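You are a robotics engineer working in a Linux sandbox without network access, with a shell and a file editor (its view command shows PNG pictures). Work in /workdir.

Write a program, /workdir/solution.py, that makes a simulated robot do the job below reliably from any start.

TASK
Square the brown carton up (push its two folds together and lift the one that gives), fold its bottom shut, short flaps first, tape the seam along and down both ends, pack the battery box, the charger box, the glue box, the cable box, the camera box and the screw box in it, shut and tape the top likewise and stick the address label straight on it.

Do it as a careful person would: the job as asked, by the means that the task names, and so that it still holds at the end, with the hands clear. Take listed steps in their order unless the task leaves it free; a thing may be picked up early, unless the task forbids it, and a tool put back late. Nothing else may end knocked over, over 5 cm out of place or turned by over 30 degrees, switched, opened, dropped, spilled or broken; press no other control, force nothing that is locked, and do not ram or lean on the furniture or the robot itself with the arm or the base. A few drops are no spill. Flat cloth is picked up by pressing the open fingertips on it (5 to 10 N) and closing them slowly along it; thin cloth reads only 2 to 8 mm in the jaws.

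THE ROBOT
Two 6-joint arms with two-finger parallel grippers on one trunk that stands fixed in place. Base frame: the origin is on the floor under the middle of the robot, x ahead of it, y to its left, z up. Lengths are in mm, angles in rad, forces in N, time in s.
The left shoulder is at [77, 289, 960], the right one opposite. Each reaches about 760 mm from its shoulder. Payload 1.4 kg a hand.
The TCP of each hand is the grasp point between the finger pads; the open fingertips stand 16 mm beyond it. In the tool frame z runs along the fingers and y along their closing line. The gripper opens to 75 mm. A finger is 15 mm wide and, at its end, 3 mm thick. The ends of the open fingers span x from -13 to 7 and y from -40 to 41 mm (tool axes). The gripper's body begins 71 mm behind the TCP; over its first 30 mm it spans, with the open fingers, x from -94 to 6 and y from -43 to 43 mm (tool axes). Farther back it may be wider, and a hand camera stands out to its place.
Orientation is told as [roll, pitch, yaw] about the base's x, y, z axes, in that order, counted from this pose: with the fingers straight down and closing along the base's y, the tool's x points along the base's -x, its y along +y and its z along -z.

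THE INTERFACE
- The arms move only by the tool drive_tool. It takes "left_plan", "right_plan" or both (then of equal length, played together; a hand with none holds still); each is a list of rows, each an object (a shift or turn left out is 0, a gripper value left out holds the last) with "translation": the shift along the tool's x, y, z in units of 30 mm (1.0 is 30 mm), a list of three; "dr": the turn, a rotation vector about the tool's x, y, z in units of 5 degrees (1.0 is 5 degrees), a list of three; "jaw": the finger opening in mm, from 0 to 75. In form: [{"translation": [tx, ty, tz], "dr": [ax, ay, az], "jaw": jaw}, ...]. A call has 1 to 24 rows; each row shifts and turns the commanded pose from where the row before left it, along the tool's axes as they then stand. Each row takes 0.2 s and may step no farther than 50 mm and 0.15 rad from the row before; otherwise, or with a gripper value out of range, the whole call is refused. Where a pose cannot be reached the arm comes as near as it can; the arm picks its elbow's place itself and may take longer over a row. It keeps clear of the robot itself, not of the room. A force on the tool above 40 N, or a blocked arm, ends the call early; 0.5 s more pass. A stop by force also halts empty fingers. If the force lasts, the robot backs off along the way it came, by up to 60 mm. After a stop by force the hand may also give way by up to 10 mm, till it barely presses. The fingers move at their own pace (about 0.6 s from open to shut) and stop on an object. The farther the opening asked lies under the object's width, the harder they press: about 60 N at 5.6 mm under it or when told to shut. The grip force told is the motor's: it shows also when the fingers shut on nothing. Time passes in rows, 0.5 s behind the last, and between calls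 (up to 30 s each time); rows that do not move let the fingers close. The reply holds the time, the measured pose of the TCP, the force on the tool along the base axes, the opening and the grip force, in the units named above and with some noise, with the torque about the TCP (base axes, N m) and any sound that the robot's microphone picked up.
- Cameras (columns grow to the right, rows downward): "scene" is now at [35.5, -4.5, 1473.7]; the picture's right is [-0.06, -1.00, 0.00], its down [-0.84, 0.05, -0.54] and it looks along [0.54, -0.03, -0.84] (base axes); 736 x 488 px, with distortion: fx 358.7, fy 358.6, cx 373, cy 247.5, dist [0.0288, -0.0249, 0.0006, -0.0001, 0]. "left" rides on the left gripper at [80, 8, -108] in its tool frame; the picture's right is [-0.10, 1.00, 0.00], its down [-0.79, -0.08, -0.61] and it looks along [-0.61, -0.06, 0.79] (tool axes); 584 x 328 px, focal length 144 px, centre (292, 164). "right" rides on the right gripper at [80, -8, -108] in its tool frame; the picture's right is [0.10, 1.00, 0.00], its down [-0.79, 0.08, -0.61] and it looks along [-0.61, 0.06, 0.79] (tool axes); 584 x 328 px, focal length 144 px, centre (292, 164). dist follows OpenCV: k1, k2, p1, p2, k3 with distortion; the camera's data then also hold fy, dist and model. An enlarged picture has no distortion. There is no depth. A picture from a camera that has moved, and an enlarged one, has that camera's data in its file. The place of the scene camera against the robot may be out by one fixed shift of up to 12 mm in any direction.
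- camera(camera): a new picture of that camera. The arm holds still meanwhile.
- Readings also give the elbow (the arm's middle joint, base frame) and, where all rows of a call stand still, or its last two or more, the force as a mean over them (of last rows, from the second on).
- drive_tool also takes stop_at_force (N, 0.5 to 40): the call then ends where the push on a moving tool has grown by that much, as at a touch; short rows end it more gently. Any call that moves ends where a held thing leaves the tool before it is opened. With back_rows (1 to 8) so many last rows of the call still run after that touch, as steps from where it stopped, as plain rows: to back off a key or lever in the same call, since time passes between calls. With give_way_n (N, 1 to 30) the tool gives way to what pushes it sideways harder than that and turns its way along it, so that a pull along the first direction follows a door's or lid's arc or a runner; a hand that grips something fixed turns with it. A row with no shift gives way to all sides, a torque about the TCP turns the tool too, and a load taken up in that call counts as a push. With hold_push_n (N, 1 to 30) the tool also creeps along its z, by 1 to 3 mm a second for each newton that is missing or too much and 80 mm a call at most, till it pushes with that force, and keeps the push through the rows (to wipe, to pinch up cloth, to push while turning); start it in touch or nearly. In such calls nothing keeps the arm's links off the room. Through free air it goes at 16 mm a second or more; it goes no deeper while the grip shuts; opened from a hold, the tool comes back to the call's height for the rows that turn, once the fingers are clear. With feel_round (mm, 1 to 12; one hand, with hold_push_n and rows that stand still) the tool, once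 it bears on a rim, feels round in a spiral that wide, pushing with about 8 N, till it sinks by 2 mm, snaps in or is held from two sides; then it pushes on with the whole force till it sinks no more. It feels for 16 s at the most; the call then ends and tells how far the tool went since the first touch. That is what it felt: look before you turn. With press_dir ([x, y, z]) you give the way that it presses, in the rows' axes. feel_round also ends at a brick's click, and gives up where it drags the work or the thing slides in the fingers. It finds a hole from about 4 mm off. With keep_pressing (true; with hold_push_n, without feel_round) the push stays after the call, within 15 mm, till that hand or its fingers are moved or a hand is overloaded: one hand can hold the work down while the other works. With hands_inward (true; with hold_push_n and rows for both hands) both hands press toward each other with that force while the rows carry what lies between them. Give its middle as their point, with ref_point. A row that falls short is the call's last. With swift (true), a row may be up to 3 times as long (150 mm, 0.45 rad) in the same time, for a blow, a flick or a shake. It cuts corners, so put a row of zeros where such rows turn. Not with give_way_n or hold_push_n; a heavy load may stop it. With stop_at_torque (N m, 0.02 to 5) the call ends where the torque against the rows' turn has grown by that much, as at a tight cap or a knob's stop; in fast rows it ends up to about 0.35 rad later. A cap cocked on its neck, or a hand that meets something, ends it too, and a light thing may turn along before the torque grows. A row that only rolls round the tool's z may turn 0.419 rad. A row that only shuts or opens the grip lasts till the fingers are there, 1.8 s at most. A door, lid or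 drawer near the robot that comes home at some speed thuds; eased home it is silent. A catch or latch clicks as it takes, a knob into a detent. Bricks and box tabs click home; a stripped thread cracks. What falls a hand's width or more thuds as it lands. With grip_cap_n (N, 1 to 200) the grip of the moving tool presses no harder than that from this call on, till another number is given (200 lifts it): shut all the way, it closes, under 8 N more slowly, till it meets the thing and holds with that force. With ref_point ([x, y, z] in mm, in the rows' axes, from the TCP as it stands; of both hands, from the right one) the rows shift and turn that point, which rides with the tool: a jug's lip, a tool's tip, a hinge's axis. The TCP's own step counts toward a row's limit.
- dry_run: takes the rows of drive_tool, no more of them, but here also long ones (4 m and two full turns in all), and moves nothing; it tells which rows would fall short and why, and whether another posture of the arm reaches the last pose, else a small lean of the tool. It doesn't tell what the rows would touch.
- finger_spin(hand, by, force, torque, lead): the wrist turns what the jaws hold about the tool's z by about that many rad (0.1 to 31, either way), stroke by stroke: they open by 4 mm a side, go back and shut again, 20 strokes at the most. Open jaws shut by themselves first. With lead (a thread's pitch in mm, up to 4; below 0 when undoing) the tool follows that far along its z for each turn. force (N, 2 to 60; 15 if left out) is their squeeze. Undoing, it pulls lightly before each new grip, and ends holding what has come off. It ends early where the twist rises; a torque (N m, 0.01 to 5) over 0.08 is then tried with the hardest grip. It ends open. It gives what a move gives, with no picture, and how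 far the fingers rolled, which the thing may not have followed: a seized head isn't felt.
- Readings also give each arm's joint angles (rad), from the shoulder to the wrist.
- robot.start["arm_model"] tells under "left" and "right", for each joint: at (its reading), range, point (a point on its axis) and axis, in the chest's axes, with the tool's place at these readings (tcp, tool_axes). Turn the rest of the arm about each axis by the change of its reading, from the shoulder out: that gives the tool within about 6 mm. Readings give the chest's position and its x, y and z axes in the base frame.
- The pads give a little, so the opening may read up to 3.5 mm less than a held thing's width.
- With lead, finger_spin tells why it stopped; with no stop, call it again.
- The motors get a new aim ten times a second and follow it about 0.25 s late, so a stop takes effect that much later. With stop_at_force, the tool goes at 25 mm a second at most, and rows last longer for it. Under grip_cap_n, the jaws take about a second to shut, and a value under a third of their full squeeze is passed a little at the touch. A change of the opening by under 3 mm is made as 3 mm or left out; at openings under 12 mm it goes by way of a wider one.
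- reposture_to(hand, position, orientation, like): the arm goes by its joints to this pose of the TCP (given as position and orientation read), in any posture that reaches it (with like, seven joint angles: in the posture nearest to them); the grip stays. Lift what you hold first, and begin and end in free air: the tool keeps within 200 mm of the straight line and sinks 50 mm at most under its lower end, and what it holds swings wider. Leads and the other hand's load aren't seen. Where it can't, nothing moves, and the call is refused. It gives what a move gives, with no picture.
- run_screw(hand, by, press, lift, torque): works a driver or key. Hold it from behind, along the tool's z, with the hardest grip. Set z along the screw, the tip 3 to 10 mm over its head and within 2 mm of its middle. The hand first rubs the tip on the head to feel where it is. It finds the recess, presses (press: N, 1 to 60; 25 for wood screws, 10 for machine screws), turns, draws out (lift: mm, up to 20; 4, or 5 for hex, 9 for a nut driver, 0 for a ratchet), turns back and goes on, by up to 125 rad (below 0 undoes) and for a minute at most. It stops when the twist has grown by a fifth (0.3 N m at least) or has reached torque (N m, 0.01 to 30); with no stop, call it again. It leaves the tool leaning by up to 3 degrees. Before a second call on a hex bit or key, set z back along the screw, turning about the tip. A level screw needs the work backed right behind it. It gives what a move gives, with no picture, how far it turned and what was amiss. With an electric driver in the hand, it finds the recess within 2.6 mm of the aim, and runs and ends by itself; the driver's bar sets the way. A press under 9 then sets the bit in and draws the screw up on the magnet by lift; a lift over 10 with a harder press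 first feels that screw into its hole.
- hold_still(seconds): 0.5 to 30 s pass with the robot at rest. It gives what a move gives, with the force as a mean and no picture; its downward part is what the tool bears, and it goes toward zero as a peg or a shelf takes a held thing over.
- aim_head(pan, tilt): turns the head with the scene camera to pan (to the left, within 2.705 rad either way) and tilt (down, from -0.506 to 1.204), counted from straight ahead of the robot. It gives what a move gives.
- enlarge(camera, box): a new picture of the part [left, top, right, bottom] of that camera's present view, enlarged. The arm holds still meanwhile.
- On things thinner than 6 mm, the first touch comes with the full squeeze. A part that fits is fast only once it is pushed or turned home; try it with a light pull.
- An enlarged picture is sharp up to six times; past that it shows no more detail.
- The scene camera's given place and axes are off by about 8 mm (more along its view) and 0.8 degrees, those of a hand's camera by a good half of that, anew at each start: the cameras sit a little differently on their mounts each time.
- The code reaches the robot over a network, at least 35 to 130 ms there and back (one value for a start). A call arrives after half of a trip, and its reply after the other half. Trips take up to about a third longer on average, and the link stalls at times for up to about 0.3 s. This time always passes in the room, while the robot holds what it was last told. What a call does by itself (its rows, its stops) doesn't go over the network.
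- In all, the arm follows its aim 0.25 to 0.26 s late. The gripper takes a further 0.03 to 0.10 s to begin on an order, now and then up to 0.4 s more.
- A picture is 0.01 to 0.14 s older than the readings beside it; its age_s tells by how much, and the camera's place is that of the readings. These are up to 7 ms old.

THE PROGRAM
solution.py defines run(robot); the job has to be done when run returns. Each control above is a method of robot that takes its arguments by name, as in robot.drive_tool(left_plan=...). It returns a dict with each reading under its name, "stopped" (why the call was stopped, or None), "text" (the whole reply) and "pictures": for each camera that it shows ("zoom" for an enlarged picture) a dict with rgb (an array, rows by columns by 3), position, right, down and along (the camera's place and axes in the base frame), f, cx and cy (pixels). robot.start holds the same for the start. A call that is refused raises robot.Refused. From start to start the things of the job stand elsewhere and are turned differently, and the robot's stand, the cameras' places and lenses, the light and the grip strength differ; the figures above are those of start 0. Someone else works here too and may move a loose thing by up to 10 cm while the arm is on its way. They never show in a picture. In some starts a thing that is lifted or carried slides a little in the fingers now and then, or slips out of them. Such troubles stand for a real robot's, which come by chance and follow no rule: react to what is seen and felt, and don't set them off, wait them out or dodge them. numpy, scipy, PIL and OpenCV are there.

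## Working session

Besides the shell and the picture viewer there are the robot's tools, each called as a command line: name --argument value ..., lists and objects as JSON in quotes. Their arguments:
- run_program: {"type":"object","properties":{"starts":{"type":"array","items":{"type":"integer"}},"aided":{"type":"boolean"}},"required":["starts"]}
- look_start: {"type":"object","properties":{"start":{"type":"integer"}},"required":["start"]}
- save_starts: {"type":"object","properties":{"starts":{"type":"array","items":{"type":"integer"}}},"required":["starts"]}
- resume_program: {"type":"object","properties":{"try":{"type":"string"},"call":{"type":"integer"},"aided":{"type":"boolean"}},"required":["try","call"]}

Start 0 reads:
t: 0.0
left_position: [315.5, 115.0, 956.5]
left_orientation: [0.0, -0.014, -0.005]
left_contact_force: [0.1, 0.9, 0.4]
left_moment: [0.03, 0.0, 0.0]
left_width: 75.0
left_grip_force: 0.0
left_joint angles: [0.557, 0.298, 0.0, 1.573, 1.258, 1.578, 0.552]
left_elbow: [143.1, 248.1, 1212.0]
right_position: [257.6, -87.8, 998.4]
right_orientation: [0.014, -0.002, 0.003]
right_contact_force: [-0.3, 0.1, 0.2]
right_moment: [0.03, -0.02, 0.01]
right_width: 75.0
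right_grip_force: 0.0
right_joint angles: [0.716, 0.182, 0.0, 1.553, 1.396, 1.56, 0.714]
right_elbow: [110.9, -256.1, 1220.1]
chest position: [0.0, 0.2, 960.1]
chest axes: [[1.0, 0.0004, 0.0], [-0.0004, 1.0, 0.0], [0.0, 0.0, 1.0]]
head pan, tilt: [-0.056, 1.002]
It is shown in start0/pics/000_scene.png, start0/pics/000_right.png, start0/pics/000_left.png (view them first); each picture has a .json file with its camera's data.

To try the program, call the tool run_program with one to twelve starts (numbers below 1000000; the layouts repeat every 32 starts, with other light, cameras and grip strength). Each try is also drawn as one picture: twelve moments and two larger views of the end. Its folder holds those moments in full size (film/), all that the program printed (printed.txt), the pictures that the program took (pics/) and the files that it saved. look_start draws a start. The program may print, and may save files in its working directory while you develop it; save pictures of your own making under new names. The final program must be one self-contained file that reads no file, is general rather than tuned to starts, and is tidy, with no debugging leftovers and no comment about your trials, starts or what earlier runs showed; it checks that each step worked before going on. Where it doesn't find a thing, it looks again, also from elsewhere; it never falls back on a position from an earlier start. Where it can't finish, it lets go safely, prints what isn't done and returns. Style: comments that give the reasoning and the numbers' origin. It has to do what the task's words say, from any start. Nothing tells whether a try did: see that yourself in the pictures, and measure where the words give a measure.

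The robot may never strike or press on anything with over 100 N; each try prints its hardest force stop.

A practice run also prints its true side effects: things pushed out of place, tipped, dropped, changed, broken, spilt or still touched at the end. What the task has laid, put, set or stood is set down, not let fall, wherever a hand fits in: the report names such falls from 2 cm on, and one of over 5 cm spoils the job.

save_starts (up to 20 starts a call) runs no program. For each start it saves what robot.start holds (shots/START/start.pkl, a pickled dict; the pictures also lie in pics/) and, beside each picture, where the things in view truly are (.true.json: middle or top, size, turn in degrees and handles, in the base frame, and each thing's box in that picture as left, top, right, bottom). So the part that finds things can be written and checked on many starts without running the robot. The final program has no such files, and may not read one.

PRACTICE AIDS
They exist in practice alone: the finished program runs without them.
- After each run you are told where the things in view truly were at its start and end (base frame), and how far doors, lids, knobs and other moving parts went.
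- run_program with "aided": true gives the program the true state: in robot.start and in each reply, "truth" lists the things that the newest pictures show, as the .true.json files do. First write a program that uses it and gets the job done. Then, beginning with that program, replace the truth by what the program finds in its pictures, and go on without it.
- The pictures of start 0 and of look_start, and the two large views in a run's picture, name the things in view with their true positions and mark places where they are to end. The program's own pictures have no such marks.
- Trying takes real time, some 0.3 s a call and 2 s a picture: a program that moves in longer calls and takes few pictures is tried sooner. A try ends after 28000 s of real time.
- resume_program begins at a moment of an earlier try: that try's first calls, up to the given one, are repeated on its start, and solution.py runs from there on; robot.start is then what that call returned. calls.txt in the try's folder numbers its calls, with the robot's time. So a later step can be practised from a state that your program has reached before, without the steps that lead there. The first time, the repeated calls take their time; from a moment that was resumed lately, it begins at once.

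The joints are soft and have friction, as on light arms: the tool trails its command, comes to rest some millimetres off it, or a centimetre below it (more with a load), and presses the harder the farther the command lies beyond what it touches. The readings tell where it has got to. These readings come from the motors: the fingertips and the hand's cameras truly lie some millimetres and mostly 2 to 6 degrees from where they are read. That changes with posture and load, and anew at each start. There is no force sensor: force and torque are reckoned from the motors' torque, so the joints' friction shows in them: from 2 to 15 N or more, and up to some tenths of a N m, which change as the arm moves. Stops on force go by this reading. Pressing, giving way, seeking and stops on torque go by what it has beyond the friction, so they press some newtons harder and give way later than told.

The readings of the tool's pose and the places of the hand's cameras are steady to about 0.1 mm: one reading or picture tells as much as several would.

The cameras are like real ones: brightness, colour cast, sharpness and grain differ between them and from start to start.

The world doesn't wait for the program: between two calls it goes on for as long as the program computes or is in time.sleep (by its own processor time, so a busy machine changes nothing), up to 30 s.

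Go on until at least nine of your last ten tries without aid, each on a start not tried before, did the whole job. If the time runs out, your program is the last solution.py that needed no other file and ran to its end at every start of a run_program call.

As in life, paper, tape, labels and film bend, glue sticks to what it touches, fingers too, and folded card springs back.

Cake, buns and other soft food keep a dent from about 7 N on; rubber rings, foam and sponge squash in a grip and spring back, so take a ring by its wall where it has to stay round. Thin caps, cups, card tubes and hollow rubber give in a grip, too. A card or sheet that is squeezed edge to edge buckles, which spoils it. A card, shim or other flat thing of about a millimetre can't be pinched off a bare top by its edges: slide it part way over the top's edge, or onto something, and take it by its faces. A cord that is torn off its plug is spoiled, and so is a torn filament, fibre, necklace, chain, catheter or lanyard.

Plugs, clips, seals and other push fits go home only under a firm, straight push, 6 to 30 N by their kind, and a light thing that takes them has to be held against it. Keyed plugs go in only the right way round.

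```bash
cd /workdir; ls -laR . | head -50; cat start0/pics/*.json; nproc; free -g; python3 -V
```

```text
.:
total 16
drwxr-xr-x  4 agent agent 4096 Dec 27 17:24 .
drwxr-xr-x 22 root  root  4096 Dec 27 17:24 ..
drwxr-xr-x  2 agent agent 4096 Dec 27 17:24 pics
drwxr-xr-x  3 agent agent 4096 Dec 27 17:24 start0

./pics:
total 8
drwxr-xr-x 2 agent agent 4096 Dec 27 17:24 .
drwxr-xr-x 4 agent agent 4096 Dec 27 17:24 ..

./start0:
total 12
drwxr-xr-x 3 agent agent 4096 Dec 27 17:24 .
drwxr-xr-x 4 agent agent 4096 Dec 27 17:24 ..
drwxr-xr-x 2 agent agent 4096 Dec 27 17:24 pics

./start0/pics:
total 1024
drwxr-xr-x 2 agent agent   4096 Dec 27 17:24 .
drwxr-xr-x 3 agent agent   4096 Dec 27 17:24 ..
-rw-r--r-- 1 agent agent    197 Jan  1  1970 000_left.json
-rw-r--r-- 1 agent agent 283714 Jan  1  1970 000_left.png
-rw-r--r-- 1 agent agent    194 Jan  1  1970 000_right.json
-rw-r--r-- 1 agent agent 284500 Jan  1  1970 000_right.png
-rw-r--r-- 1 agent agent    272 Jan  1  1970 000_scene.json
-rw-r--r-- 1 agent agent 452252 Jan  1  1970 000_scene.png
{"position": [235.5, 122.3, 1062.5], "right": [0.1025, 0.9948, 0.0017], "down": [0.7787, -0.0813, 0.6221], "along": [0.6189, -0.0624, -0.7829], "f": 143.5, "cx": 292.0, "cy": 164.0, "age_s": 0.029}{"position": [177.2, -96.9, 1106.8], "right": [-0.1007, 0.9948, 0.0143], "down": [0.787, 0.0709, 0.6129], "along": [0.6087, 0.073, -0.7901], "f": 143.5, "cx": 292.0, "cy": 164.0, "age_s": 0.049}{"position": [35.5, -4.5, 1473.7], "right": [-0.0552, -0.9985, 0.0], "down": [-0.841, 0.0465, -0.539], "along": [0.5382, -0.0297, -0.8423], "f": 358.7, "cx": 373.0, "cy": 247.5, "fy": 358.6, "dist": [0.0288, -0.0249, 0.0006, -0.0001, 0], "model": "radial", "age_s": 0.023}2
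               total        used        free      shared  buff/cache   available
Mem:               3           0           3           0           0           3
Swap:              0           0           0
Python 3.13.15
```

View /workdir/start0/pics/000_scene.png

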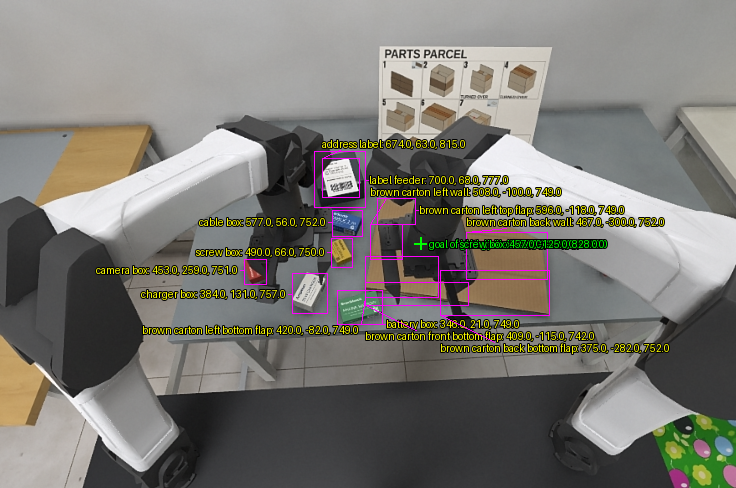

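View /workdir/start0/pics/000_right.png

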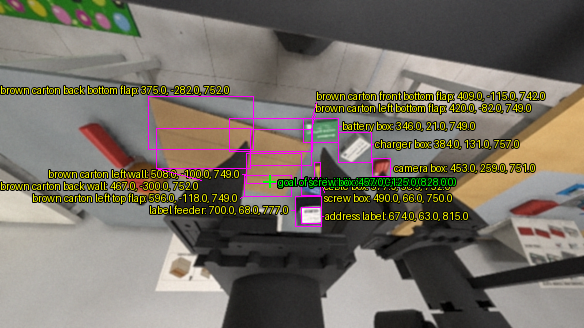

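View /workdir/start0/pics/000_left.png

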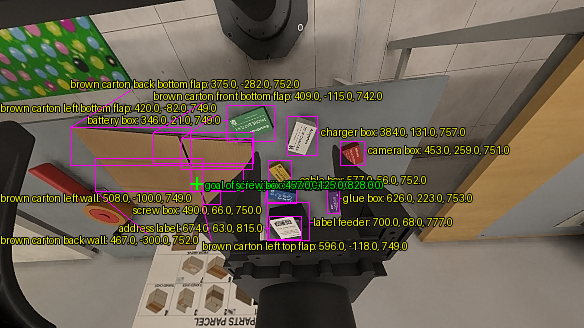

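save_starts --starts '[0,1,2,3,4,5,6,7,8,9,10,11,12,13,14,15]'

```text
shots/0: start.pkl, pics/000_scene.true.json, pics/000_right.true.json, pics/000_left.true.json
shots/1: start.pkl, pics/000_scene.true.json, pics/000_right.true.json, pics/000_left.true.json
shots/2: start.pkl, pics/000_scene.true.json, pics/000_right.true.json, pics/000_left.true.json
shots/3: start.pkl, pics/000_scene.true.json, pics/000_right.true.json, pics/000_left.true.json
shots/4: start.pkl, pics/000_scene.true.json, pics/000_right.true.json, pics/000_left.true.json
shots/5: start.pkl, pics/000_scene.true.json, pics/000_right.true.json, pics/000_left.true.json
shots/6: start.pkl, pics/000_scene.true.json, pics/000_right.true.json, pics/000_left.true.json
shots/7: start.pkl, pics/000_scene.true.json, pics/000_right.true.json, pics/000_left.true.json
shots/8: start.pkl, pics/000_scene.true.json, pics/000_right.true.json, pics/000_left.true.json
shots/9: start.pkl, pics/000_scene.true.json, pics/000_right.true.json, pics/000_left.true.json
shots/10: start.pkl, pics/000_scene.true.json, pics/000_right.true.json, pics/000_left.true.json
shots/11: start.pkl, pics/000_scene.true.json, pics/000_right.true.json, pics/000_left.true.json
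shots/12: start.pkl, pics/000_scene.true.json, pics/000_right.true.json, pics/000_left.true.json
shots/13: start.pkl, pics/000_scene.true.json, pics/000_right.true.json, pics/000_left.true.json
shots/14: start.pkl, pics/000_scene.true.json, pics/000_right.true.json, pics/000_left.true.json
shots/15: start.pkl, pics/000_scene.true.json, pics/000_right.true.json, pics/000_left.true.json
```

look_start --start 1

```text
t: 0.0
left_position: [327.5, 523.8, 956.6]
left_orientation: [0.018, -0.007, 0.003]
left_contact_force: [0.4, 0.1, -0.6]
left_moment: [0.07, 0.03, 0.0]
left_width: 75.1
left_grip_force: 0.1
left_joint angles: [-0.618, 0.419, 0.0, 1.407, 1.299, 1.581, -0.616]
left_elbow: [163.8, 374.0, 1201.2]
right_position: [294.8, -157.3, 1002.0]
right_orientation: [0.011, -0.002, 0.0]
right_contact_force: [-0.4, 0.2, -0.4]
right_moment: [0.0, -0.02, 0.03]
right_width: 75.1
right_grip_force: 0.1
right_joint angles: [0.469, 0.154, 0.0, 1.573, 1.408, 1.562, 0.469]
right_elbow: [114.0, -273.0, 1221.0]
chest position: [0.0, -0.1, 960.0]
chest axes: [[1.0, 0.0, 0.0], [0.0, 1.0, 0.0], [0.0, 0.0, 1.0]]
head pan, tilt: [-0.044, 0.967]
pictures: runs/002_start1/pics/000_scene.png, runs/002_start1/pics/000_right.png, runs/002_start1/pics/000_left.png
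```

```bash
cd /workdir; cat shots/0/pics/000_scene.true.json | python3 -m json.tool | tr -d ' \n' | sed 's/},{/},\n{/g'; echo; cat shots/0/pics/000_left.true.json | sed 's/}, {/},\n{/g'; python3 -c "
import pickle
s=pickle.load(open('shots/0/start.pkl','rb'))
for k,v in s.items():
    if k!='pictures': print(k,v)
print({k:{kk:(vv.shape if kk=='rgb' else vv) for kk,vv in v.items()} for k,v in s['pictures'].items()})
"; pip list 2>/dev/null
```

```text
{"time_s":0.0,"things":[{"name":"batterybox","centre":[346.0,21.0,749.0],"size":[88.0,52.0,18.0],"yaw":-77.0,"tilt":0,"foot_top_z":[740.0,758.0],"box":[337,290,382,324]},
{"name":"browncartoninside","top":[457.0,-125.0,828.0],"size":[228.0,158.0],"yaw":-102.0},
{"name":"chargerbox","centre":[384.0,131.0,757.0],"size":[72.0,46.0,34.0],"yaw":-24.0,"tilt":0,"foot_top_z":[740.0,774.0],"box":[292,273,327,313]},
{"name":"gluebox","centre":[626.0,223.0,753.0],"size":[104.0,30.0,26.0],"yaw":-175.0,"tilt":0,"foot_top_z":[740.0,766.0]},
{"name":"cablebox","centre":[577.0,56.0,752.0],"size":[84.0,44.0,24.0],"yaw":-111.0,"tilt":0,"foot_top_z":[740.0,764.0],"box":[332,210,362,236]},
{"name":"camerabox","centre":[453.0,259.0,751.0],"size":[56.0,42.0,22.0],"yaw":21.0,"tilt":0,"foot_top_z":[740.0,762.0],"box":[244,259,266,284]},
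{"name":"screwbox","centre":[490.0,66.0,750.0],"size":[58.0,38.0,20.0],"yaw":-156.0,"tilt":0,"foot_top_z":[740.0,760.0],"box":[331,238,352,267]},
{"name":"addresslabel","centre":[674.0,63.0,815.0],"size":[76.0,114.0,0.0],"yaw":-78.0,"tilt":0,"foot_top_z":[814.0,816.0],"box":[322,158,359,197]},
{"name":"browncartonleftbottomflap","centre":[420.0,-82.0,749.0],"handles":[[380.0,-101.0,750.0]],"moves":"turns","axis":[-0.2,-0.98,0.03],"pivot":[462.0,-90.0,749.0],"now":0.0,"shut_open":[90.0,0.0],"box":[365,256,438,297]},
{"name":"browncartonfrontbottomflap","centre":[409.0,-115.0,742.0],"handles":[[383.0,-70.0,742.0]],"moves":"turns","axis":[0.2,0.98,0.0],"pivot":[451.0,-124.0,742.0],"now":0.0,"shut_open":[90.0,0.0],"box":[365,282,468,305]},
{"name":"browncartonbackbottomflap","centre":[375.0,-282.0,752.0],"handles":[[333.0,-313.0,752.0]],"moves":"turns","axis":[-0.2,-0.98,0.0],"pivot":[417.0,-290.0,752.0],"now":0.0,"shut_open":[90.0,0.0],"box":[440,270,549,315]},
{"name":"browncartonleftwall","centre":[508.0,-100.0,749.0],"moves":"turns","axis":[-0.98,0.2,0.0],"pivot":[491.0,-183.0,750.0],"now":2.0,"shut_open":[90.0,0.0],"box":[370,224,402,259]},
{"name":"browncartonbackwall","centre":[467.0,-300.0,752.0],"moves":"turns","axis":[-0.98,0.2,0.0],"pivot":[443.0,-418.0,750.0],"now":178.0,"shut_open":[90.0,0.0],"box":[466,232,547,279]},
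{"name":"browncartonlefttopflap","centre":[596.0,-118.0,749.0],"handles":[[630.0,-125.0,749.0]],"moves":"turns","axis":[0.2,0.98,-0.03],"pivot":[554.0,-109.0,749.0],"now":0.0,"shut_open":[90.0,0.0],"box":[377,198,415,224]},
{"name":"labelfeeder","centre":[700.0,68.0,777.0],"size":[120.0,118.0,75.0],"yaw":-78.0,"tilt":0,"foot_top_z":[740.0,815.0],"box":[314,151,365,207]}]}
{"time_s": 0.0, "things": [{"name": "battery box", "centre": [346.0, 21.0, 749.0], "size": [88.0, 52.0, 18.0], "yaw": -77.0, "tilt": 0, "foot_top_z": [740.0, 758.0], "box": [227, 105, 274, 141]},
{"name": "brown carton inside", "top": [457.0, -125.0, 828.0], "size": [228.0, 158.0], "yaw": -102.0},
{"name": "charger box", "centre": [384.0, 131.0, 757.0], "size": [72.0, 46.0, 34.0], "yaw": -24.0, "tilt": 0, "foot_top_z": [740.0, 774.0], "box": [287, 116, 317, 155]},
{"name": "glue box", "centre": [626.0, 223.0, 753.0], "size": [104.0, 30.0, 26.0], "yaw": -175.0, "tilt": 0, "foot_top_z": [740.0, 766.0], "box": [327, 186, 339, 213]},
{"name": "cable box", "centre": [577.0, 56.0, 752.0], "size": [84.0, 44.0, 24.0], "yaw": -111.0, "tilt": 0, "foot_top_z": [740.0, 764.0], "box": [267, 183, 296, 203]},
{"name": "camera box", "centre": [453.0, 259.0, 751.0], "size": [56.0, 42.0, 22.0], "yaw": 21.0, "tilt": 0, "foot_top_z": [740.0, 762.0], "box": [340, 141, 364, 165]},
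{"name": "screw box", "centre": [490.0, 66.0, 750.0], "size": [58.0, 38.0, 20.0], "yaw": -156.0, "tilt": 0, "foot_top_z": [740.0, 760.0], "box": [268, 160, 291, 183]},
{"name": "address label", "centre": [674.0, 63.0, 815.0], "size": [76.0, 114.0, 0.0], "yaw": -78.0, "tilt": 0, "foot_top_z": [814.0, 816.0], "box": [269, 216, 301, 239]},
{"name": "brown carton left bottom flap", "centre": [420.0, -82.0, 749.0], "handles": [[380.0, -101.0, 750.0]], "moves": "turns", "axis": [-0.2, -0.98, 0.03], "pivot": [462.0, -90.0, 749.0], "now": 0.0, "shut_open": [90.0, 0.0], "box": [181, 138, 252, 169]},
{"name": "brown carton front bottom flap", "centre": [409.0, -115.0, 742.0], "handles": [[383.0, -70.0, 742.0]], "moves": "turns", "axis": [0.2, 0.98, 0.0], "pivot": [451.0, -124.0, 742.0], "now": 0.0, "shut_open": [90.0, 0.0], "box": [153, 132, 253, 163]},
{"name": "brown carton back bottom flap", "centre": [375.0, -282.0, 752.0], "handles": [[333.0, -313.0, 752.0]], "moves": "turns", "axis": [-0.2, -0.98, 0.0], "pivot": [417.0, -290.0, 752.0], "now": 0.0, "shut_open": [90.0, 0.0], "box": [70, 127, 190, 165]},
{"name": "brown carton left wall", "centre": [508.0, -100.0, 749.0], "moves": "turns", "axis": [-0.98, 0.2, 0.0], "pivot": [491.0, -183.0, 750.0], "now": 2.0, "shut_open": [90.0, 0.0], "box": [191, 166, 243, 191]},
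{"name": "brown carton back wall", "centre": [467.0, -300.0, 752.0], "moves": "turns", "axis": [-0.98, 0.2, 0.0], "pivot": [443.0, -418.0, 750.0], "now": 178.0, "shut_open": [90.0, 0.0], "box": [95, 158, 202, 191]},
{"name": "brown carton left top flap", "centre": [596.0, -118.0, 749.0], "handles": [[630.0, -125.0, 749.0]], "moves": "turns", "axis": [0.2, 0.98, -0.03], "pivot": [554.0, -109.0, 749.0], "now": 0.0, "shut_open": [90.0, 0.0], "box": [202, 190, 220, 204]},
{"name": "label feeder", "centre": [700.0, 68.0, 777.0], "size": [120.0, 118.0, 75.0], "yaw": -78.0, "tilt": 0, "foot_top_z": [740.0, 815.0], "box": [267, 202, 309, 240]}]}stopped None
text t: 0.0
left_position: [315.5, 115.0, 956.5]
left_orientation: [0.0, -0.014, -0.005]
left_contact_force: [0.1, 0.9, 0.4]
left_moment: [0.03, 0.0, 0.0]
left_width: 75.0
left_grip_force: 0.0
left_joint angles: [0.557, 0.298, 0.0, 1.573, 1.258, 1.578, 0.552]
left_elbow: [143.1, 248.1, 1212.0]
right_position: [257.6, -87.8, 998.4]
right_orientation: [0.014, -0.002, 0.003]
right_contact_force: [-0.3, 0.1, 0.2]
right_moment: [0.03, -0.02, 0.01]
right_width: 75.0
right_grip_force: 0.0
right_joint angles: [0.716, 0.182, 0.0, 1.553, 1.396, 1.56, 0.714]
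right_elbow: [110.9, -256.1, 1220.1]
chest position: [0.0, 0.2, 960.1]
chest axes: [[1.0, 0.0004, 0.0], [-0.0004, 1.0, 0.0], [0.0, 0.0, 1.0]]
head pan, tilt: [-0.056, 1.002]
t 0.0
left_position [315.5, 115.0, 956.5]
left_orientation [0.0, -0.014, -0.005]
left_contact_force [0.1, 0.9, 0.4]
left_moment [0.03, 0.0, 0.0]
left_width 75.0
left_grip_force 0.0
left_joint angles [0.557, 0.298, 0.0, 1.573, 1.258, 1.578, 0.552]
left_elbow [143.1, 248.1, 1212.0]
right_position [257.6, -87.8, 998.4]
right_orientation [0.014, -0.002, 0.003]
right_contact_force [-0.3, 0.1, 0.2]
right_moment [0.03, -0.02, 0.01]
right_width 75.0
right_grip_force 0.0
right_joint angles [0.716, 0.182, 0.0, 1.553, 1.396, 1.56, 0.714]
right_elbow [110.9, -256.1, 1220.1]
chest position [0.0, 0.2, 960.1]
chest axes [[1.0, 0.0004, 0.0], [-0.0004, 1.0, 0.0], [0.0, 0.0, 1.0]]
head pan, tilt [-0.056, 1.002]
arm_model {'left': {'at': [0.55746, 0.29828, 0.0, 1.57202, 1.25908, 1.5776, 0.55222], 'range': [[-2.58309, 3.01942], [-1.53589, 2.05949], [0.0, 0.0], [0.03491, 3.05433], [-1.53589, 1.53589], [0.03491, 3.10669], [-2.05949, 2.05949]], 'point': [[60.0, 300.0, -40.9], [77.0, 289.4, 0.0], [77.0, 289.4, 0.0], [142.8, 248.3, 252.3], [356.5, 115.1, 237.4], [390.8, 93.8, 163.9], [357.7, 114.6, 128.1]], 'axis': [[0.0, 0.0, -1.0], [0.5291, 0.8486, 0.0], [0.0, 0.0, 0.0], [0.5291, 0.8486, 0.0], [0.5291, 0.8486, 0.0], [0.8485, -0.529, 0.0123], [-0.014, 0.0007, 0.9999]], 'slides': [False, False, False, False, False, False, False], 'tcp': [315.6, 114.8, -3.5], 'tool_axes': [[-0.9999, 0.0052, -0.014], [0.0052, 1.0, -0.0006], [0.014, -0.0007, -0.9999]]}, 'right': {'at': [0.71646, 0.18151, 0.0, 1.55404, 1.39644, 1.5612, 0.71349], 'range': [[-2.58309, 3.01942], [-1.53589, 2.05949], [0.0, 0.0], [0.03491, 3.05433], [-1.53589, 1.53589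], [0.03491, 3.10669], [-2.05949, 2.05949]], 'point': [[60.0, -300.0, -40.9], [75.1, -286.8, 0.0], [75.1, -286.8, 0.0], [111.0, -255.6, 259.7], [300.7, -90.4, 278.7], [331.1, -64.0, 205.1], [301.3, -89.5, 169.4]], 'axis': [[0.0, 0.0, 1.0], [-0.6567, 0.7542, 0.0], [0.0, 0.0, 0.0], [-0.6567, 0.7542, 0.0], [-0.6567, 0.7542, 0.0], [-0.7542, -0.6566, -0.0097], [0.0009, 0.0136, -0.9999]], 'slides': [False, False, False, False, False, False, False], 'tcp': [257.4, -87.8, 38.4], 'tool_axes': [[-1.0, -0.003, -0.001], [-0.003, 0.9999, 0.0136], [0.0009, 0.0136, -0.9999]]}}
{'scene': {'position': array([  35.5,   -4.5, 1473.7]), 'right': array([-0.0552, -0.9985,  0.    ]), 'down': array([-0.841 ,  0.0465, -0.539 ]), 'along': array([ 0.5382, -0.0297, -0.8423]), 'f': 358.7, 'cx': 373.0, 'cy': 247.5, 'fy': 358.6, 'dist': array([ 0.0288, -0.0249,  0.0006, -0.0001,  0.    ]), 'model': 'radial', 'age_s': 0.023, 'rgb': (488, 736, 3)}, 'right': {'position': array([ 177.2,  -96.9, 1106.8]), 'right': array([-0.1007,  0.9948,  0.0143]), 'down': array([0.787 , 0.0709, 0.6129]), 'along': array([ 0.6087,  0.073 , -0.7901]), 'f': 143.5, 'cx': 292.0, 'cy': 164.0, 'age_s': 0.049, 'rgb': (328, 584, 3)}, 'left': {'position': array([ 235.5,  122.3, 1062.5]), 'right': array([0.1025, 0.9948, 0.0017]), 'down': array([ 0.7787, -0.0813,  0.6221]), 'along': array([ 0.6189, -0.0624, -0.7829]), 'f': 143.5, 'cx': 292.0, 'cy': 164.0, 'age_s': 0.029, 'rgb': (328, 584, 3)}}
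```

View /workdir/runs/002_start1/pics/000_scene.png

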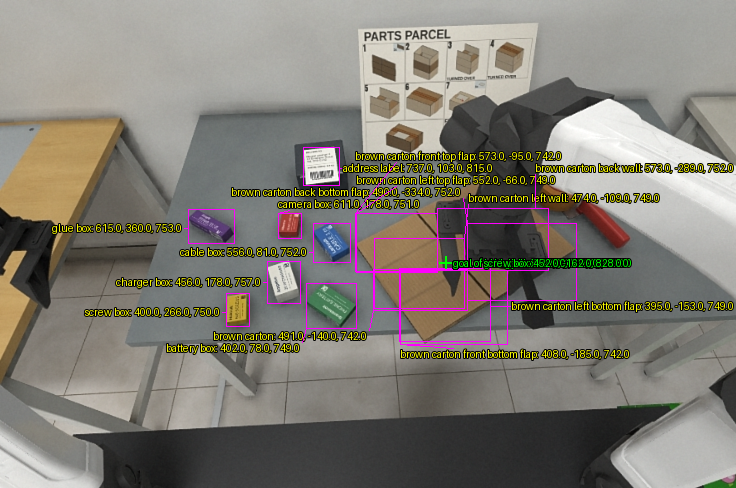

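save_starts --starts '[16,17,18,19,20,21,22,23,24,25,26,27,28,29,30,31]'

```text
shots/16: start.pkl, pics/000_scene.true.json, pics/000_right.true.json, pics/000_left.true.json
shots/17: start.pkl, pics/000_scene.true.json, pics/000_right.true.json, pics/000_left.true.json
shots/18: start.pkl, pics/000_scene.true.json, pics/000_right.true.json, pics/000_left.true.json
shots/19: start.pkl, pics/000_scene.true.json, pics/000_right.true.json, pics/000_left.true.json
shots/20: start.pkl, pics/000_scene.true.json, pics/000_right.true.json, pics/000_left.true.json
shots/21: start.pkl, pics/000_scene.true.json, pics/000_right.true.json, pics/000_left.true.json
shots/22: start.pkl, pics/000_scene.true.json, pics/000_right.true.json, pics/000_left.true.json
shots/23: start.pkl, pics/000_scene.true.json, pics/000_right.true.json, pics/000_left.true.json
shots/24: start.pkl, pics/000_scene.true.json, pics/000_right.true.json, pics/000_left.true.json
shots/25: start.pkl, pics/000_scene.true.json, pics/000_right.true.json, pics/000_left.true.json
shots/26: start.pkl, pics/000_scene.true.json, pics/000_right.true.json, pics/000_left.true.json
shots/27: start.pkl, pics/000_scene.true.json, pics/000_right.true.json, pics/000_left.true.json
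shots/28: start.pkl, pics/000_scene.true.json, pics/000_right.true.json, pics/000_left.true.json
shots/29: start.pkl, pics/000_scene.true.json, pics/000_right.true.json, pics/000_left.true.json
shots/30: start.pkl, pics/000_scene.true.json, pics/000_right.true.json, pics/000_left.true.json
shots/31: start.pkl, pics/000_scene.true.json, pics/000_right.true.json, pics/000_left.true.json
```

```bash
cd /workdir; mkdir -p tmp; cat > tmp/mont.py <<'E'
import pickle,numpy as np,cv2,json
ims=[]
for s in range(16):
    d=pickle.load(open(f'shots/{s}/start.pkl','rb'))
    im=d['pictures']['scene']['rgb'][:,:,::-1].copy()
    im=im[0:380,100:700]
    im=cv2.resize(im,None,fx=0.8,fy=0.8)
    cv2.putText(im,str(s),(5,25),0,0.8,(0,0,255),2)
    ims.append(im)
cv2.imwrite('tmp/m0.png',np.vstack([np.hstack(ims[i*4:i*4+4]) for i in range(4)]))
E
python3 tmp/mont.py; python3 -m pip list 2>/dev/null; python3 -c "import cv2,scipy,numpy;print(cv2.__version__,scipy.__version__,numpy.__version__)"; python3 -c "import matplotlib"
```

```text
4.12.0 1.16.1 2.3.5Traceback (most recent call last):
  File "<string>", line 1, in <module>
    import matplotlib
ModuleNotFoundError: No module named 'matplotlib'
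```

View /workdir/tmp/m0.png

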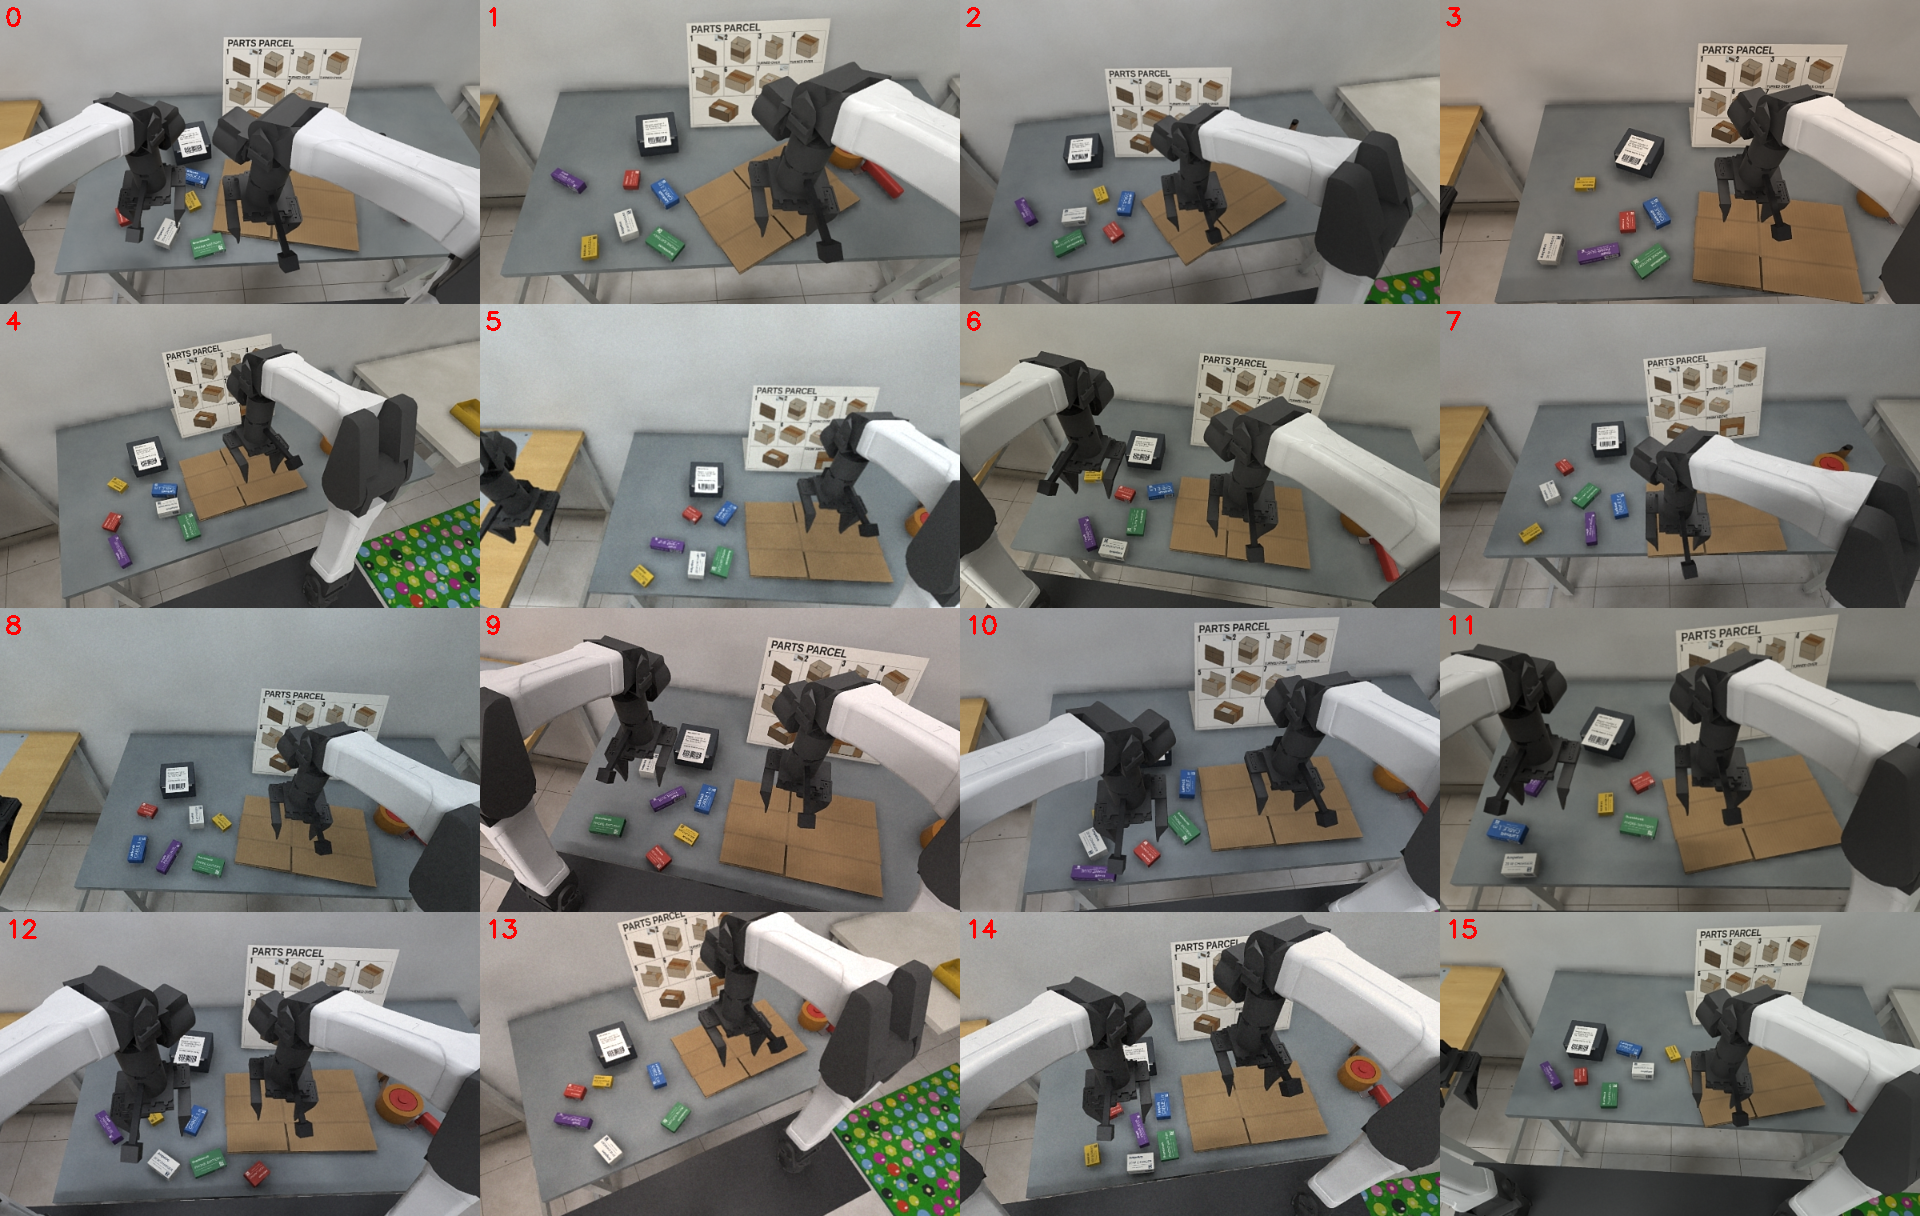

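```bash
cd /workdir; cat > tmp/stats.py <<'E'
import pickle,numpy as np,json
allnames=set()
for s in range(32):
    T={}
    for c in ['scene','left','right']:
        for t in json.load(open(f'shots/{s}/pics/000_{c}.true.json'))['things']:
            T[t['name']]=t
    allnames|=set(T)
    d=pickle.load(open(f'shots/{s}/start.pkl','rb'))
    ci=T.get('brown carton inside'); 
    g=[ (k,v.get('centre'),v.get('yaw')) for k,v in T.items() if 'tape' in k or 'gun' in k]
    f=T.get('label feeder')
    print(s,ci['top'],ci['size'],ci['yaw'],g,f['centre'],f['yaw'],f['foot_top_z'],d['chest position'], d['pictures']['scene']['position'], d['pictures']['scene']['f'])
print(allnames)
for s in [1,12,14]:
  T={}
  for c in ['scene','left','right']:
    for t in json.load(open(f'shots/{s}/pics/000_{c}.true.json'))['things']:
        T[t['name']]=t
  for k,v in T.items():
    if 'box' not in k: print(s,{a:b for a,b in v.items() if a!='box'})
E
python3 tmp/stats.py
```

```text
0 [457.0, -125.0, 828.0] [228.0, 158.0] -102.0 [] [700.0, 68.0, 777.0] -78.0 [740.0, 815.0] [0.0, 0.2, 960.1] [  35.5   -4.5 1473.7] 358.7Traceback (most recent call last):
  File "/workdir/tmp/stats.py", line 13, in <module>
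    print(s,ci['top'],ci['size'],ci['yaw'],g,f['centre'],f['yaw'],f['foot_top_z'],d['chest position'], d['pictures']['scene']['position'], d['pictures']['scene']['f'])
                                             ~^^^^^^^^^^
TypeError: 'NoneType' object is not subscriptable
```

```bash
cd /workdir; sed -i "s/f=T.get('label feeder')/f=T.get('label feeder',dict(centre=0,yaw=0,foot_top_z=0))/" tmp/stats.py; python3 tmp/stats.py
```

```text
0 [457.0, -125.0, 828.0] [228.0, 158.0] -102.0 [] [700.0, 68.0, 777.0] -78.0 [740.0, 815.0] [0.0, 0.2, 960.1] [  35.5   -4.5 1473.7] 358.7
1 [452.0, -162.0, 828.0] [228.0, 158.0] -61.0 [] 0 0 0 [0.0, -0.1, 960.0] [  38.4   -3.8 1476.6] 385.4
2 [435.0, -143.0, 828.0] [228.0, 158.0] -66.0 [] 0 0 0 [-0.2, -0.0, 960.1] [  38.1  -13.  1477.3] 327.2
3 [351.0, -228.0, 828.0] [228.0, 158.0] -99.0 [] 0 0 0 [-0.0, -0.3, 960.1] [  34.6   -2.6 1472.7] 376.7
4 [484.0, -221.0, 828.0] [228.0, 158.0] -90.0 [] 0 0 0 [0.0, -0.1, 960.0] [  28.1  -27.2 1471. ] 310.5
5 [395.0, -255.0, 828.0] [228.0, 158.0] -90.0 [] 0 0 0 [-0.1, 0.2, 960.0] [  39.5    3.4 1477.9] 315.9
6 [395.0, -55.0, 828.0] [228.0, 158.0] -90.0 [] [641.0, 200.0, 777.0] -90.0 [740.0, 815.0] [-0.1, -0.1, 960.1] [  32.7   11.  1471.5] 325.7
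7 [426.0, -72.0, 828.0] [228.0, 158.0] -88.0 [] 0 0 0 [-0.1, -0.1, 960.0] [ 3.7000e+01 -1.0000e+00  1.4751e+03] 333.7
8 [452.0, -165.0, 828.0] [228.0, 158.0] -99.0 [] 0 0 0 [-0.1, 0.1, 960.0] [  41.7    2.5 1480.3] 322.5
9 [345.0, -105.0, 828.0] [228.0, 158.0] -90.0 [] 0 0 0 [0.1, 0.0, 960.1] [  28.9   16.2 1468.9] 353.2
10 [395.0, -255.0, 828.0] [228.0, 158.0] -90.0 [] 0 0 0 [-0.2, -0.1, 960.0] [  31.9   -8.8 1470.6] 377.6
11 [384.0, -160.0, 828.0] [228.0, 158.0] -78.0 [] 0 0 0 [-0.2, 0.1, 960.0] [  32.4    2.1 1470.6] 393.9
12 [398.0, -137.0, 828.0] [228.0, 158.0] -91.0 [] 0 0 0 [-0.2, 0.0, 959.9] [ 3.1000e+01 -1.2000e+00  1.4694e+03] 354.2
13 [447.0, -321.0, 828.0] [228.0, 158.0] -87.0 [] 0 0 0 [-0.1, -0.0, 960.2] [  17.3  -28.8 1463.1] 319.6
14 [345.0, -205.0, 828.0] [228.0, 158.0] -90.0 [] [591.0, 50.0, 777.0] -90.0 [740.0, 815.0] [-0.0, 0.1, 959.8] [  27.7  -10.6 1467.1] 319.0
15 [452.0, -242.0, 828.0] [228.0, 158.0] -76.0 [] 0 0 0 [-0.1, -0.0, 959.9] [  26.2    2.6 1465.3] 319.5
16 [429.0, -97.0, 828.0] [228.0, 158.0] -79.0 [] 0 0 0 [0.0, -0.2, 960.1] [  37.7   -2.8 1475.9] 361.6
17 [478.0, -110.0, 828.0] [228.0, 158.0] -105.0 [] [723.0, 156.0, 777.0] -111.0 [740.0, 815.0] [-0.1, 0.1, 959.9] [  38.5    7.4 1477. ] 378.7
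18 [320.0, -331.0, 828.0] [228.0, 158.0] -91.0 [] 0 0 0 [0.0, 0.0, 960.0] [  27.7  -19.2 1468.6] 324.9
19 [439.0, -35.0, 828.0] [228.0, 158.0] -75.0 [] [659.0, 230.0, 777.0] -80.0 [740.0, 815.0] [-0.1, -0.1, 959.9] [  31.5   25.2 1473.5] 308.8
20 [389.0, -346.0, 828.0] [228.0, 158.0] -9.0 [] 0 0 0 [0.2, 0.0, 960.0] [  31.4  -18.4 1471.7] 328.7
21 [393.0, -216.0, 828.0] [228.0, 158.0] -85.0 [] [604.0, 51.0, 777.0] -88.0 [740.0, 815.0] [-0.1, 0.0, 960.1] [  21.1  -15.  1462.6] 325.1
22 [362.0, -52.0, 828.0] [228.0, 158.0] -84.0 [] 0 0 0 [-0.0, 0.1, 959.9] [  29.2   24.9 1471.4] 342.5
23 [384.0, -274.0, 828.0] [228.0, 158.0] -61.0 [] 0 0 0 [-0.0, -0.1, 960.0] [  33.1  -11.  1472. ] 372.4
24 [417.0, -201.0, 828.0] [228.0, 158.0] -74.0 [] 0 0 0 [0.1, 0.0, 960.0] [  33.7    4.  1471.9] 342.7
25 [445.0, -105.0, 828.0] [228.0, 158.0] -90.0 [] 0 0 0 [0.0, -0.0, 960.1] [  36.9   10.1 1475.6] 374.2
26 [345.0, -155.0, 828.0] [228.0, 158.0] -90.0 [] 0 0 0 [0.0, -0.2, 960.0] [  38.7   -4.7 1477. ] 340.0
27 [360.0, -121.0, 828.0] [228.0, 158.0] -77.0 [] 0 0 0 [-0.1, 0.0, 959.9] [  32.5    6.2 1470.8] 390.2
28 [395.0, -105.0, 828.0] [228.0, 158.0] -90.0 [] [641.0, 150.0, 777.0] -90.0 [740.0, 815.0] [0.1, -0.1, 959.8] [  34.4   16.  1474. ] 326.4
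29 [405.0, -115.0, 828.0] [228.0, 158.0] -126.0 [] 0 0 0 [-0.0, -0.0, 960.0] [  29.8   18.2 1470.1] 392.8
30 [345.0, -105.0, 828.0] [228.0, 158.0] -90.0 [] 0 0 0 [0.0, -0.1, 960.0] [  29.9   17.9 1470.1] 355.7
31 [372.0, -164.0, 828.0] [228.0, 158.0] -84.0 [] [641.0, 100.0, 777.0] -90.0 [740.0, 815.0] [0.1, -0.0, 960.0] [  31.3   -6.1 1469.8] 333.0
{'address label', 'brown carton left bottom flap', 'brown carton back wall', 'brown carton inside', 'glue box', 'battery box', 'brown carton right bottom flap', 'screw box', 'charger box', 'brown carton back bottom flap', 'brown carton front bottom flap', 'brown carton front top flap', 'cable box', 'brown carton back top flap', 'brown carton', 'brown carton left top flap', 'brown carton left wall', 'camera box', 'label feeder'}
1 {'name': 'brown carton', 'centre': [491.0, -140.0, 742.0], 'size': [240.0, 101.0, 4.0], 'yaw': -61.0, 'tilt': 0, 'foot_top_z': [740.0, 743.0]}
1 {'name': 'brown carton inside', 'top': [452.0, -162.0, 828.0], 'size': [228.0, 158.0], 'yaw': -61.0}
1 {'name': 'address label', 'centre': [737.0, 103.0, 815.0], 'size': [76.0, 114.0, 0.0], 'yaw': -84.0, 'tilt': 0, 'foot_top_z': [814.0, 816.0]}
1 {'name': 'brown carton left bottom flap', 'centre': [395.0, -153.0, 749.0], 'handles': [[378.0, -194.0, 750.0]], 'moves': 'turns', 'axis': [0.48, -0.88, 0.03], 'pivot': [433.0, -132.0, 749.0], 'now': 0.0, 'shut_open': [90.0, 0.0]}
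1 {'name': 'brown carton front bottom flap', 'centre': [408.0, -185.0, 742.0], 'handles': [[359.0, -168.0, 742.0]], 'moves': 'turns', 'axis': [-0.48, 0.88, 0.0], 'pivot': [446.0, -165.0, 742.0], 'now': 0.0, 'shut_open': [90.0, 0.0]}
1 {'name': 'brown carton left wall', 'centre': [474.0, -109.0, 749.0], 'moves': 'turns', 'axis': [-0.88, -0.48, 0.0], 'pivot': [515.0, -184.0, 750.0], 'now': 2.0, 'shut_open': [90.0, 0.0]}
1 {'name': 'brown carton back bottom flap', 'centre': [490.0, -334.0, 752.0], 'handles': [[479.0, -385.0, 752.0]], 'moves': 'turns', 'axis': [0.48, -0.88, 0.0], 'pivot': [528.0, -313.0, 752.0], 'now': 0.0, 'shut_open': [90.0, 0.0]}
1 {'name': 'brown carton left top flap', 'centre': [552.0, -66.0, 749.0], 'handles': [[583.0, -49.0, 749.0]], 'moves': 'turns', 'axis': [-0.48, 0.88, -0.03], 'pivot': [515.0, -87.0, 749.0], 'now': 0.0, 'shut_open': [90.0, 0.0]}
1 {'name': 'brown carton front top flap', 'centre': [573.0, -95.0, 742.0], 'handles': [[603.0, -78.0, 742.0]], 'moves': 'turns', 'axis': [0.48, -0.88, 0.0], 'pivot': [535.0, -116.0, 742.0], 'now': 0.0, 'shut_open': [90.0, 0.0]}
1 {'name': 'brown carton back wall', 'centre': [573.0, -289.0, 752.0], 'moves': 'turns', 'axis': [-0.88, -0.48, 0.0], 'pivot': [630.0, -394.0, 750.0], 'now': 178.0, 'shut_open': [90.0, 0.0]}
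12 {'name': 'brown carton inside', 'top': [398.0, -137.0, 828.0], 'size': [228.0, 158.0], 'yaw': -91.0}
12 {'name': 'address label', 'centre': [620.0, 85.0, 815.0], 'size': [76.0, 114.0, 0.0], 'yaw': -100.0, 'tilt': 0, 'foot_top_z': [814.0, 816.0]}
12 {'name': 'brown carton left bottom flap', 'centre': [354.0, -101.0, 749.0], 'handles': [[318.0, -127.0, 750.0]], 'moves': 'turns', 'axis': [-0.02, -1.0, 0.03], 'pivot': [397.0, -101.0, 749.0], 'now': 0.0, 'shut_open': [90.0, 0.0]}
12 {'name': 'brown carton front bottom flap', 'centre': [349.0, -136.0, 742.0], 'handles': [[315.0, -96.0, 742.0]], 'moves': 'turns', 'axis': [0.02, 1.0, 0.0], 'pivot': [392.0, -137.0, 742.0], 'now': 0.0, 'shut_open': [90.0, 0.0]}
12 {'name': 'brown carton left wall', 'centre': [444.0, -102.0, 749.0], 'moves': 'turns', 'axis': [-1.0, 0.02, 0.0], 'pivot': [442.0, -187.0, 750.0], 'now': 2.0, 'shut_open': [90.0, 0.0]}
12 {'name': 'brown carton back bottom flap', 'centre': [346.0, -306.0, 752.0], 'handles': [[311.0, -344.0, 752.0]], 'moves': 'turns', 'axis': [-0.02, -1.0, 0.0], 'pivot': [389.0, -306.0, 752.0], 'now': 0.0, 'shut_open': [90.0, 0.0]}
12 {'name': 'brown carton left top flap', 'centre': [533.0, -104.0, 749.0], 'handles': [[568.0, -104.0, 749.0]], 'moves': 'turns', 'axis': [0.02, 1.0, -0.03], 'pivot': [490.0, -103.0, 749.0], 'now': 0.0, 'shut_open': [90.0, 0.0]}
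12 {'name': 'brown carton back wall', 'centre': [440.0, -307.0, 752.0], 'moves': 'turns', 'axis': [-1.0, 0.02, 0.0], 'pivot': [438.0, -427.0, 750.0], 'now': 178.0, 'shut_open': [90.0, 0.0]}
12 {'name': 'brown carton front top flap', 'centre': [537.0, -139.0, 742.0], 'handles': [[571.0, -140.0, 742.0]], 'moves': 'turns', 'axis': [-0.02, -1.0, 0.0], 'pivot': [494.0, -138.0, 742.0], 'now': 0.0, 'shut_open': [90.0, 0.0]}
12 {'name': 'brown carton back top flap', 'centre': [534.0, -309.0, 752.0], 'handles': [[569.0, -309.0, 752.0]], 'moves': 'turns', 'axis': [0.02, 1.0, 0.0], 'pivot': [491.0, -308.0, 752.0], 'now': 0.0, 'shut_open': [90.0, 0.0]}
14 {'name': 'brown carton inside', 'top': [345.0, -205.0, 828.0], 'size': [228.0, 158.0], 'yaw': -90.0}
14 {'name': 'address label', 'centre': [565.0, 50.0, 815.0], 'size': [76.0, 114.0, 0.0], 'yaw': -90.0, 'tilt': 0, 'foot_top_z': [814.0, 816.0]}
14 {'name': 'brown carton left bottom flap', 'centre': [300.0, -170.0, 749.0], 'handles': [[265.0, -197.0, 750.0]], 'moves': 'turns', 'axis': [0.0, -1.0, 0.03], 'pivot': [343.0, -170.0, 749.0], 'now': 0.0, 'shut_open': [90.0, 0.0]}
14 {'name': 'brown carton front bottom flap', 'centre': [296.0, -205.0, 742.0], 'handles': [[261.0, -166.0, 742.0]], 'moves': 'turns', 'axis': [0.0, 1.0, 0.0], 'pivot': [339.0, -205.0, 742.0], 'now': 0.0, 'shut_open': [90.0, 0.0]}
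14 {'name': 'brown carton left wall', 'centre': [390.0, -170.0, 749.0], 'moves': 'turns', 'axis': [-1.0, 0.0, 0.0], 'pivot': [390.0, -255.0, 750.0], 'now': 2.0, 'shut_open': [90.0, 0.0]}
14 {'name': 'brown carton back bottom flap', 'centre': [296.0, -375.0, 752.0], 'handles': [[261.0, -414.0, 752.0]], 'moves': 'turns', 'axis': [0.0, -1.0, 0.0], 'pivot': [339.0, -375.0, 752.0], 'now': 0.0, 'shut_open': [90.0, 0.0]}
14 {'name': 'brown carton left top flap', 'centre': [480.0, -170.0, 749.0], 'handles': [[515.0, -170.0, 749.0]], 'moves': 'turns', 'axis': [0.0, 1.0, -0.03], 'pivot': [437.0, -170.0, 749.0], 'now': 0.0, 'shut_open': [90.0, 0.0]}
14 {'name': 'brown carton front top flap', 'centre': [484.0, -205.0, 742.0], 'handles': [[519.0, -205.0, 742.0]], 'moves': 'turns', 'axis': [0.0, -1.0, 0.0], 'pivot': [441.0, -205.0, 742.0], 'now': 0.0, 'shut_open': [90.0, 0.0]}
14 {'name': 'brown carton back wall', 'centre': [390.0, -375.0, 752.0], 'moves': 'turns', 'axis': [-1.0, 0.0, 0.0], 'pivot': [390.0, -495.0, 750.0], 'now': 178.0, 'shut_open': [90.0, 0.0]}
14 {'name': 'label feeder', 'centre': [591.0, 50.0, 777.0], 'size': [120.0, 118.0, 75.0], 'yaw': -90.0, 'tilt': 0, 'foot_top_z': [740.0, 815.0]}
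```

```bash
cd /workdir; cat > solution.py <<'E'
import numpy as np, json
from scipy.spatial.transform import Rotation as Rot
R0=np.diag([-1.,1,-1])
def pose(r,h): return np.array(r[h+'_position']), Rot.from_euler('xyz',r[h+'_orientation']).as_matrix()@R0
def rows(p,R,p1,R1,n):
    out=[];rv=Rot.from_matrix(R.T@R1).as_rotvec()/n
    for i in range(n):
        out.append(dict(translation=list(R.T@(p1-p)/n/30),dr=list(np.degrees(rv)/5)))
        R=R@Rot.from_rotvec(rv).as_matrix()
    return out
def run(robot):
    r=robot.start
    print(r.get('truth'))
    pl,Rl=pose(r,'left');pr,Rr=pose(r,'right')
    r=robot.drive_tool(left_plan=rows(pl,Rl,np.array([250,520,1050.]),R0,12),right_plan=rows(pr,Rr,np.array([150,-620,1050.]),Rot.from_euler('z',-0.8).as_matrix()@R0,12))
    print(r['text']); print(r.keys(), r['pictures'].keys())
    r=robot.aim_head(pan=-0.2,tilt=0.9)
    print(r['text'])
    r=robot.camera(camera='scene')
    print(r['text'])
    print(r.get('truth'))
    def zoom(P,w):
        c=r['pictures']['scene'];d=np.array(P)-c['position']
        u=c['cx']+c['f']*(d@c['right'])/(d@c['along']);v=c['cy']+c['f']*(d@c['down'])/(d@c['along'])
        z=robot.enlarge(camera='scene',box=[int(u-w),int(v-w*.7),int(u+w),int(v+w*.7)])
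        print({k:(v if k!='rgb' else v.shape) for k,v in z['pictures']['zoom'].items()})
    zoom([800,-250,900],110)
    zoom([450,-520,780],70)
    zoom([440,-220,750],110)
    zoom([620,85,800],50)
    for i in range(3):
        r=robot.drive_tool(left_plan=[dict(translation=[0,0,0])]*2);print(r['left_position'],r['left_orientation'],r['t'])
E
```

```text
(no output)
```

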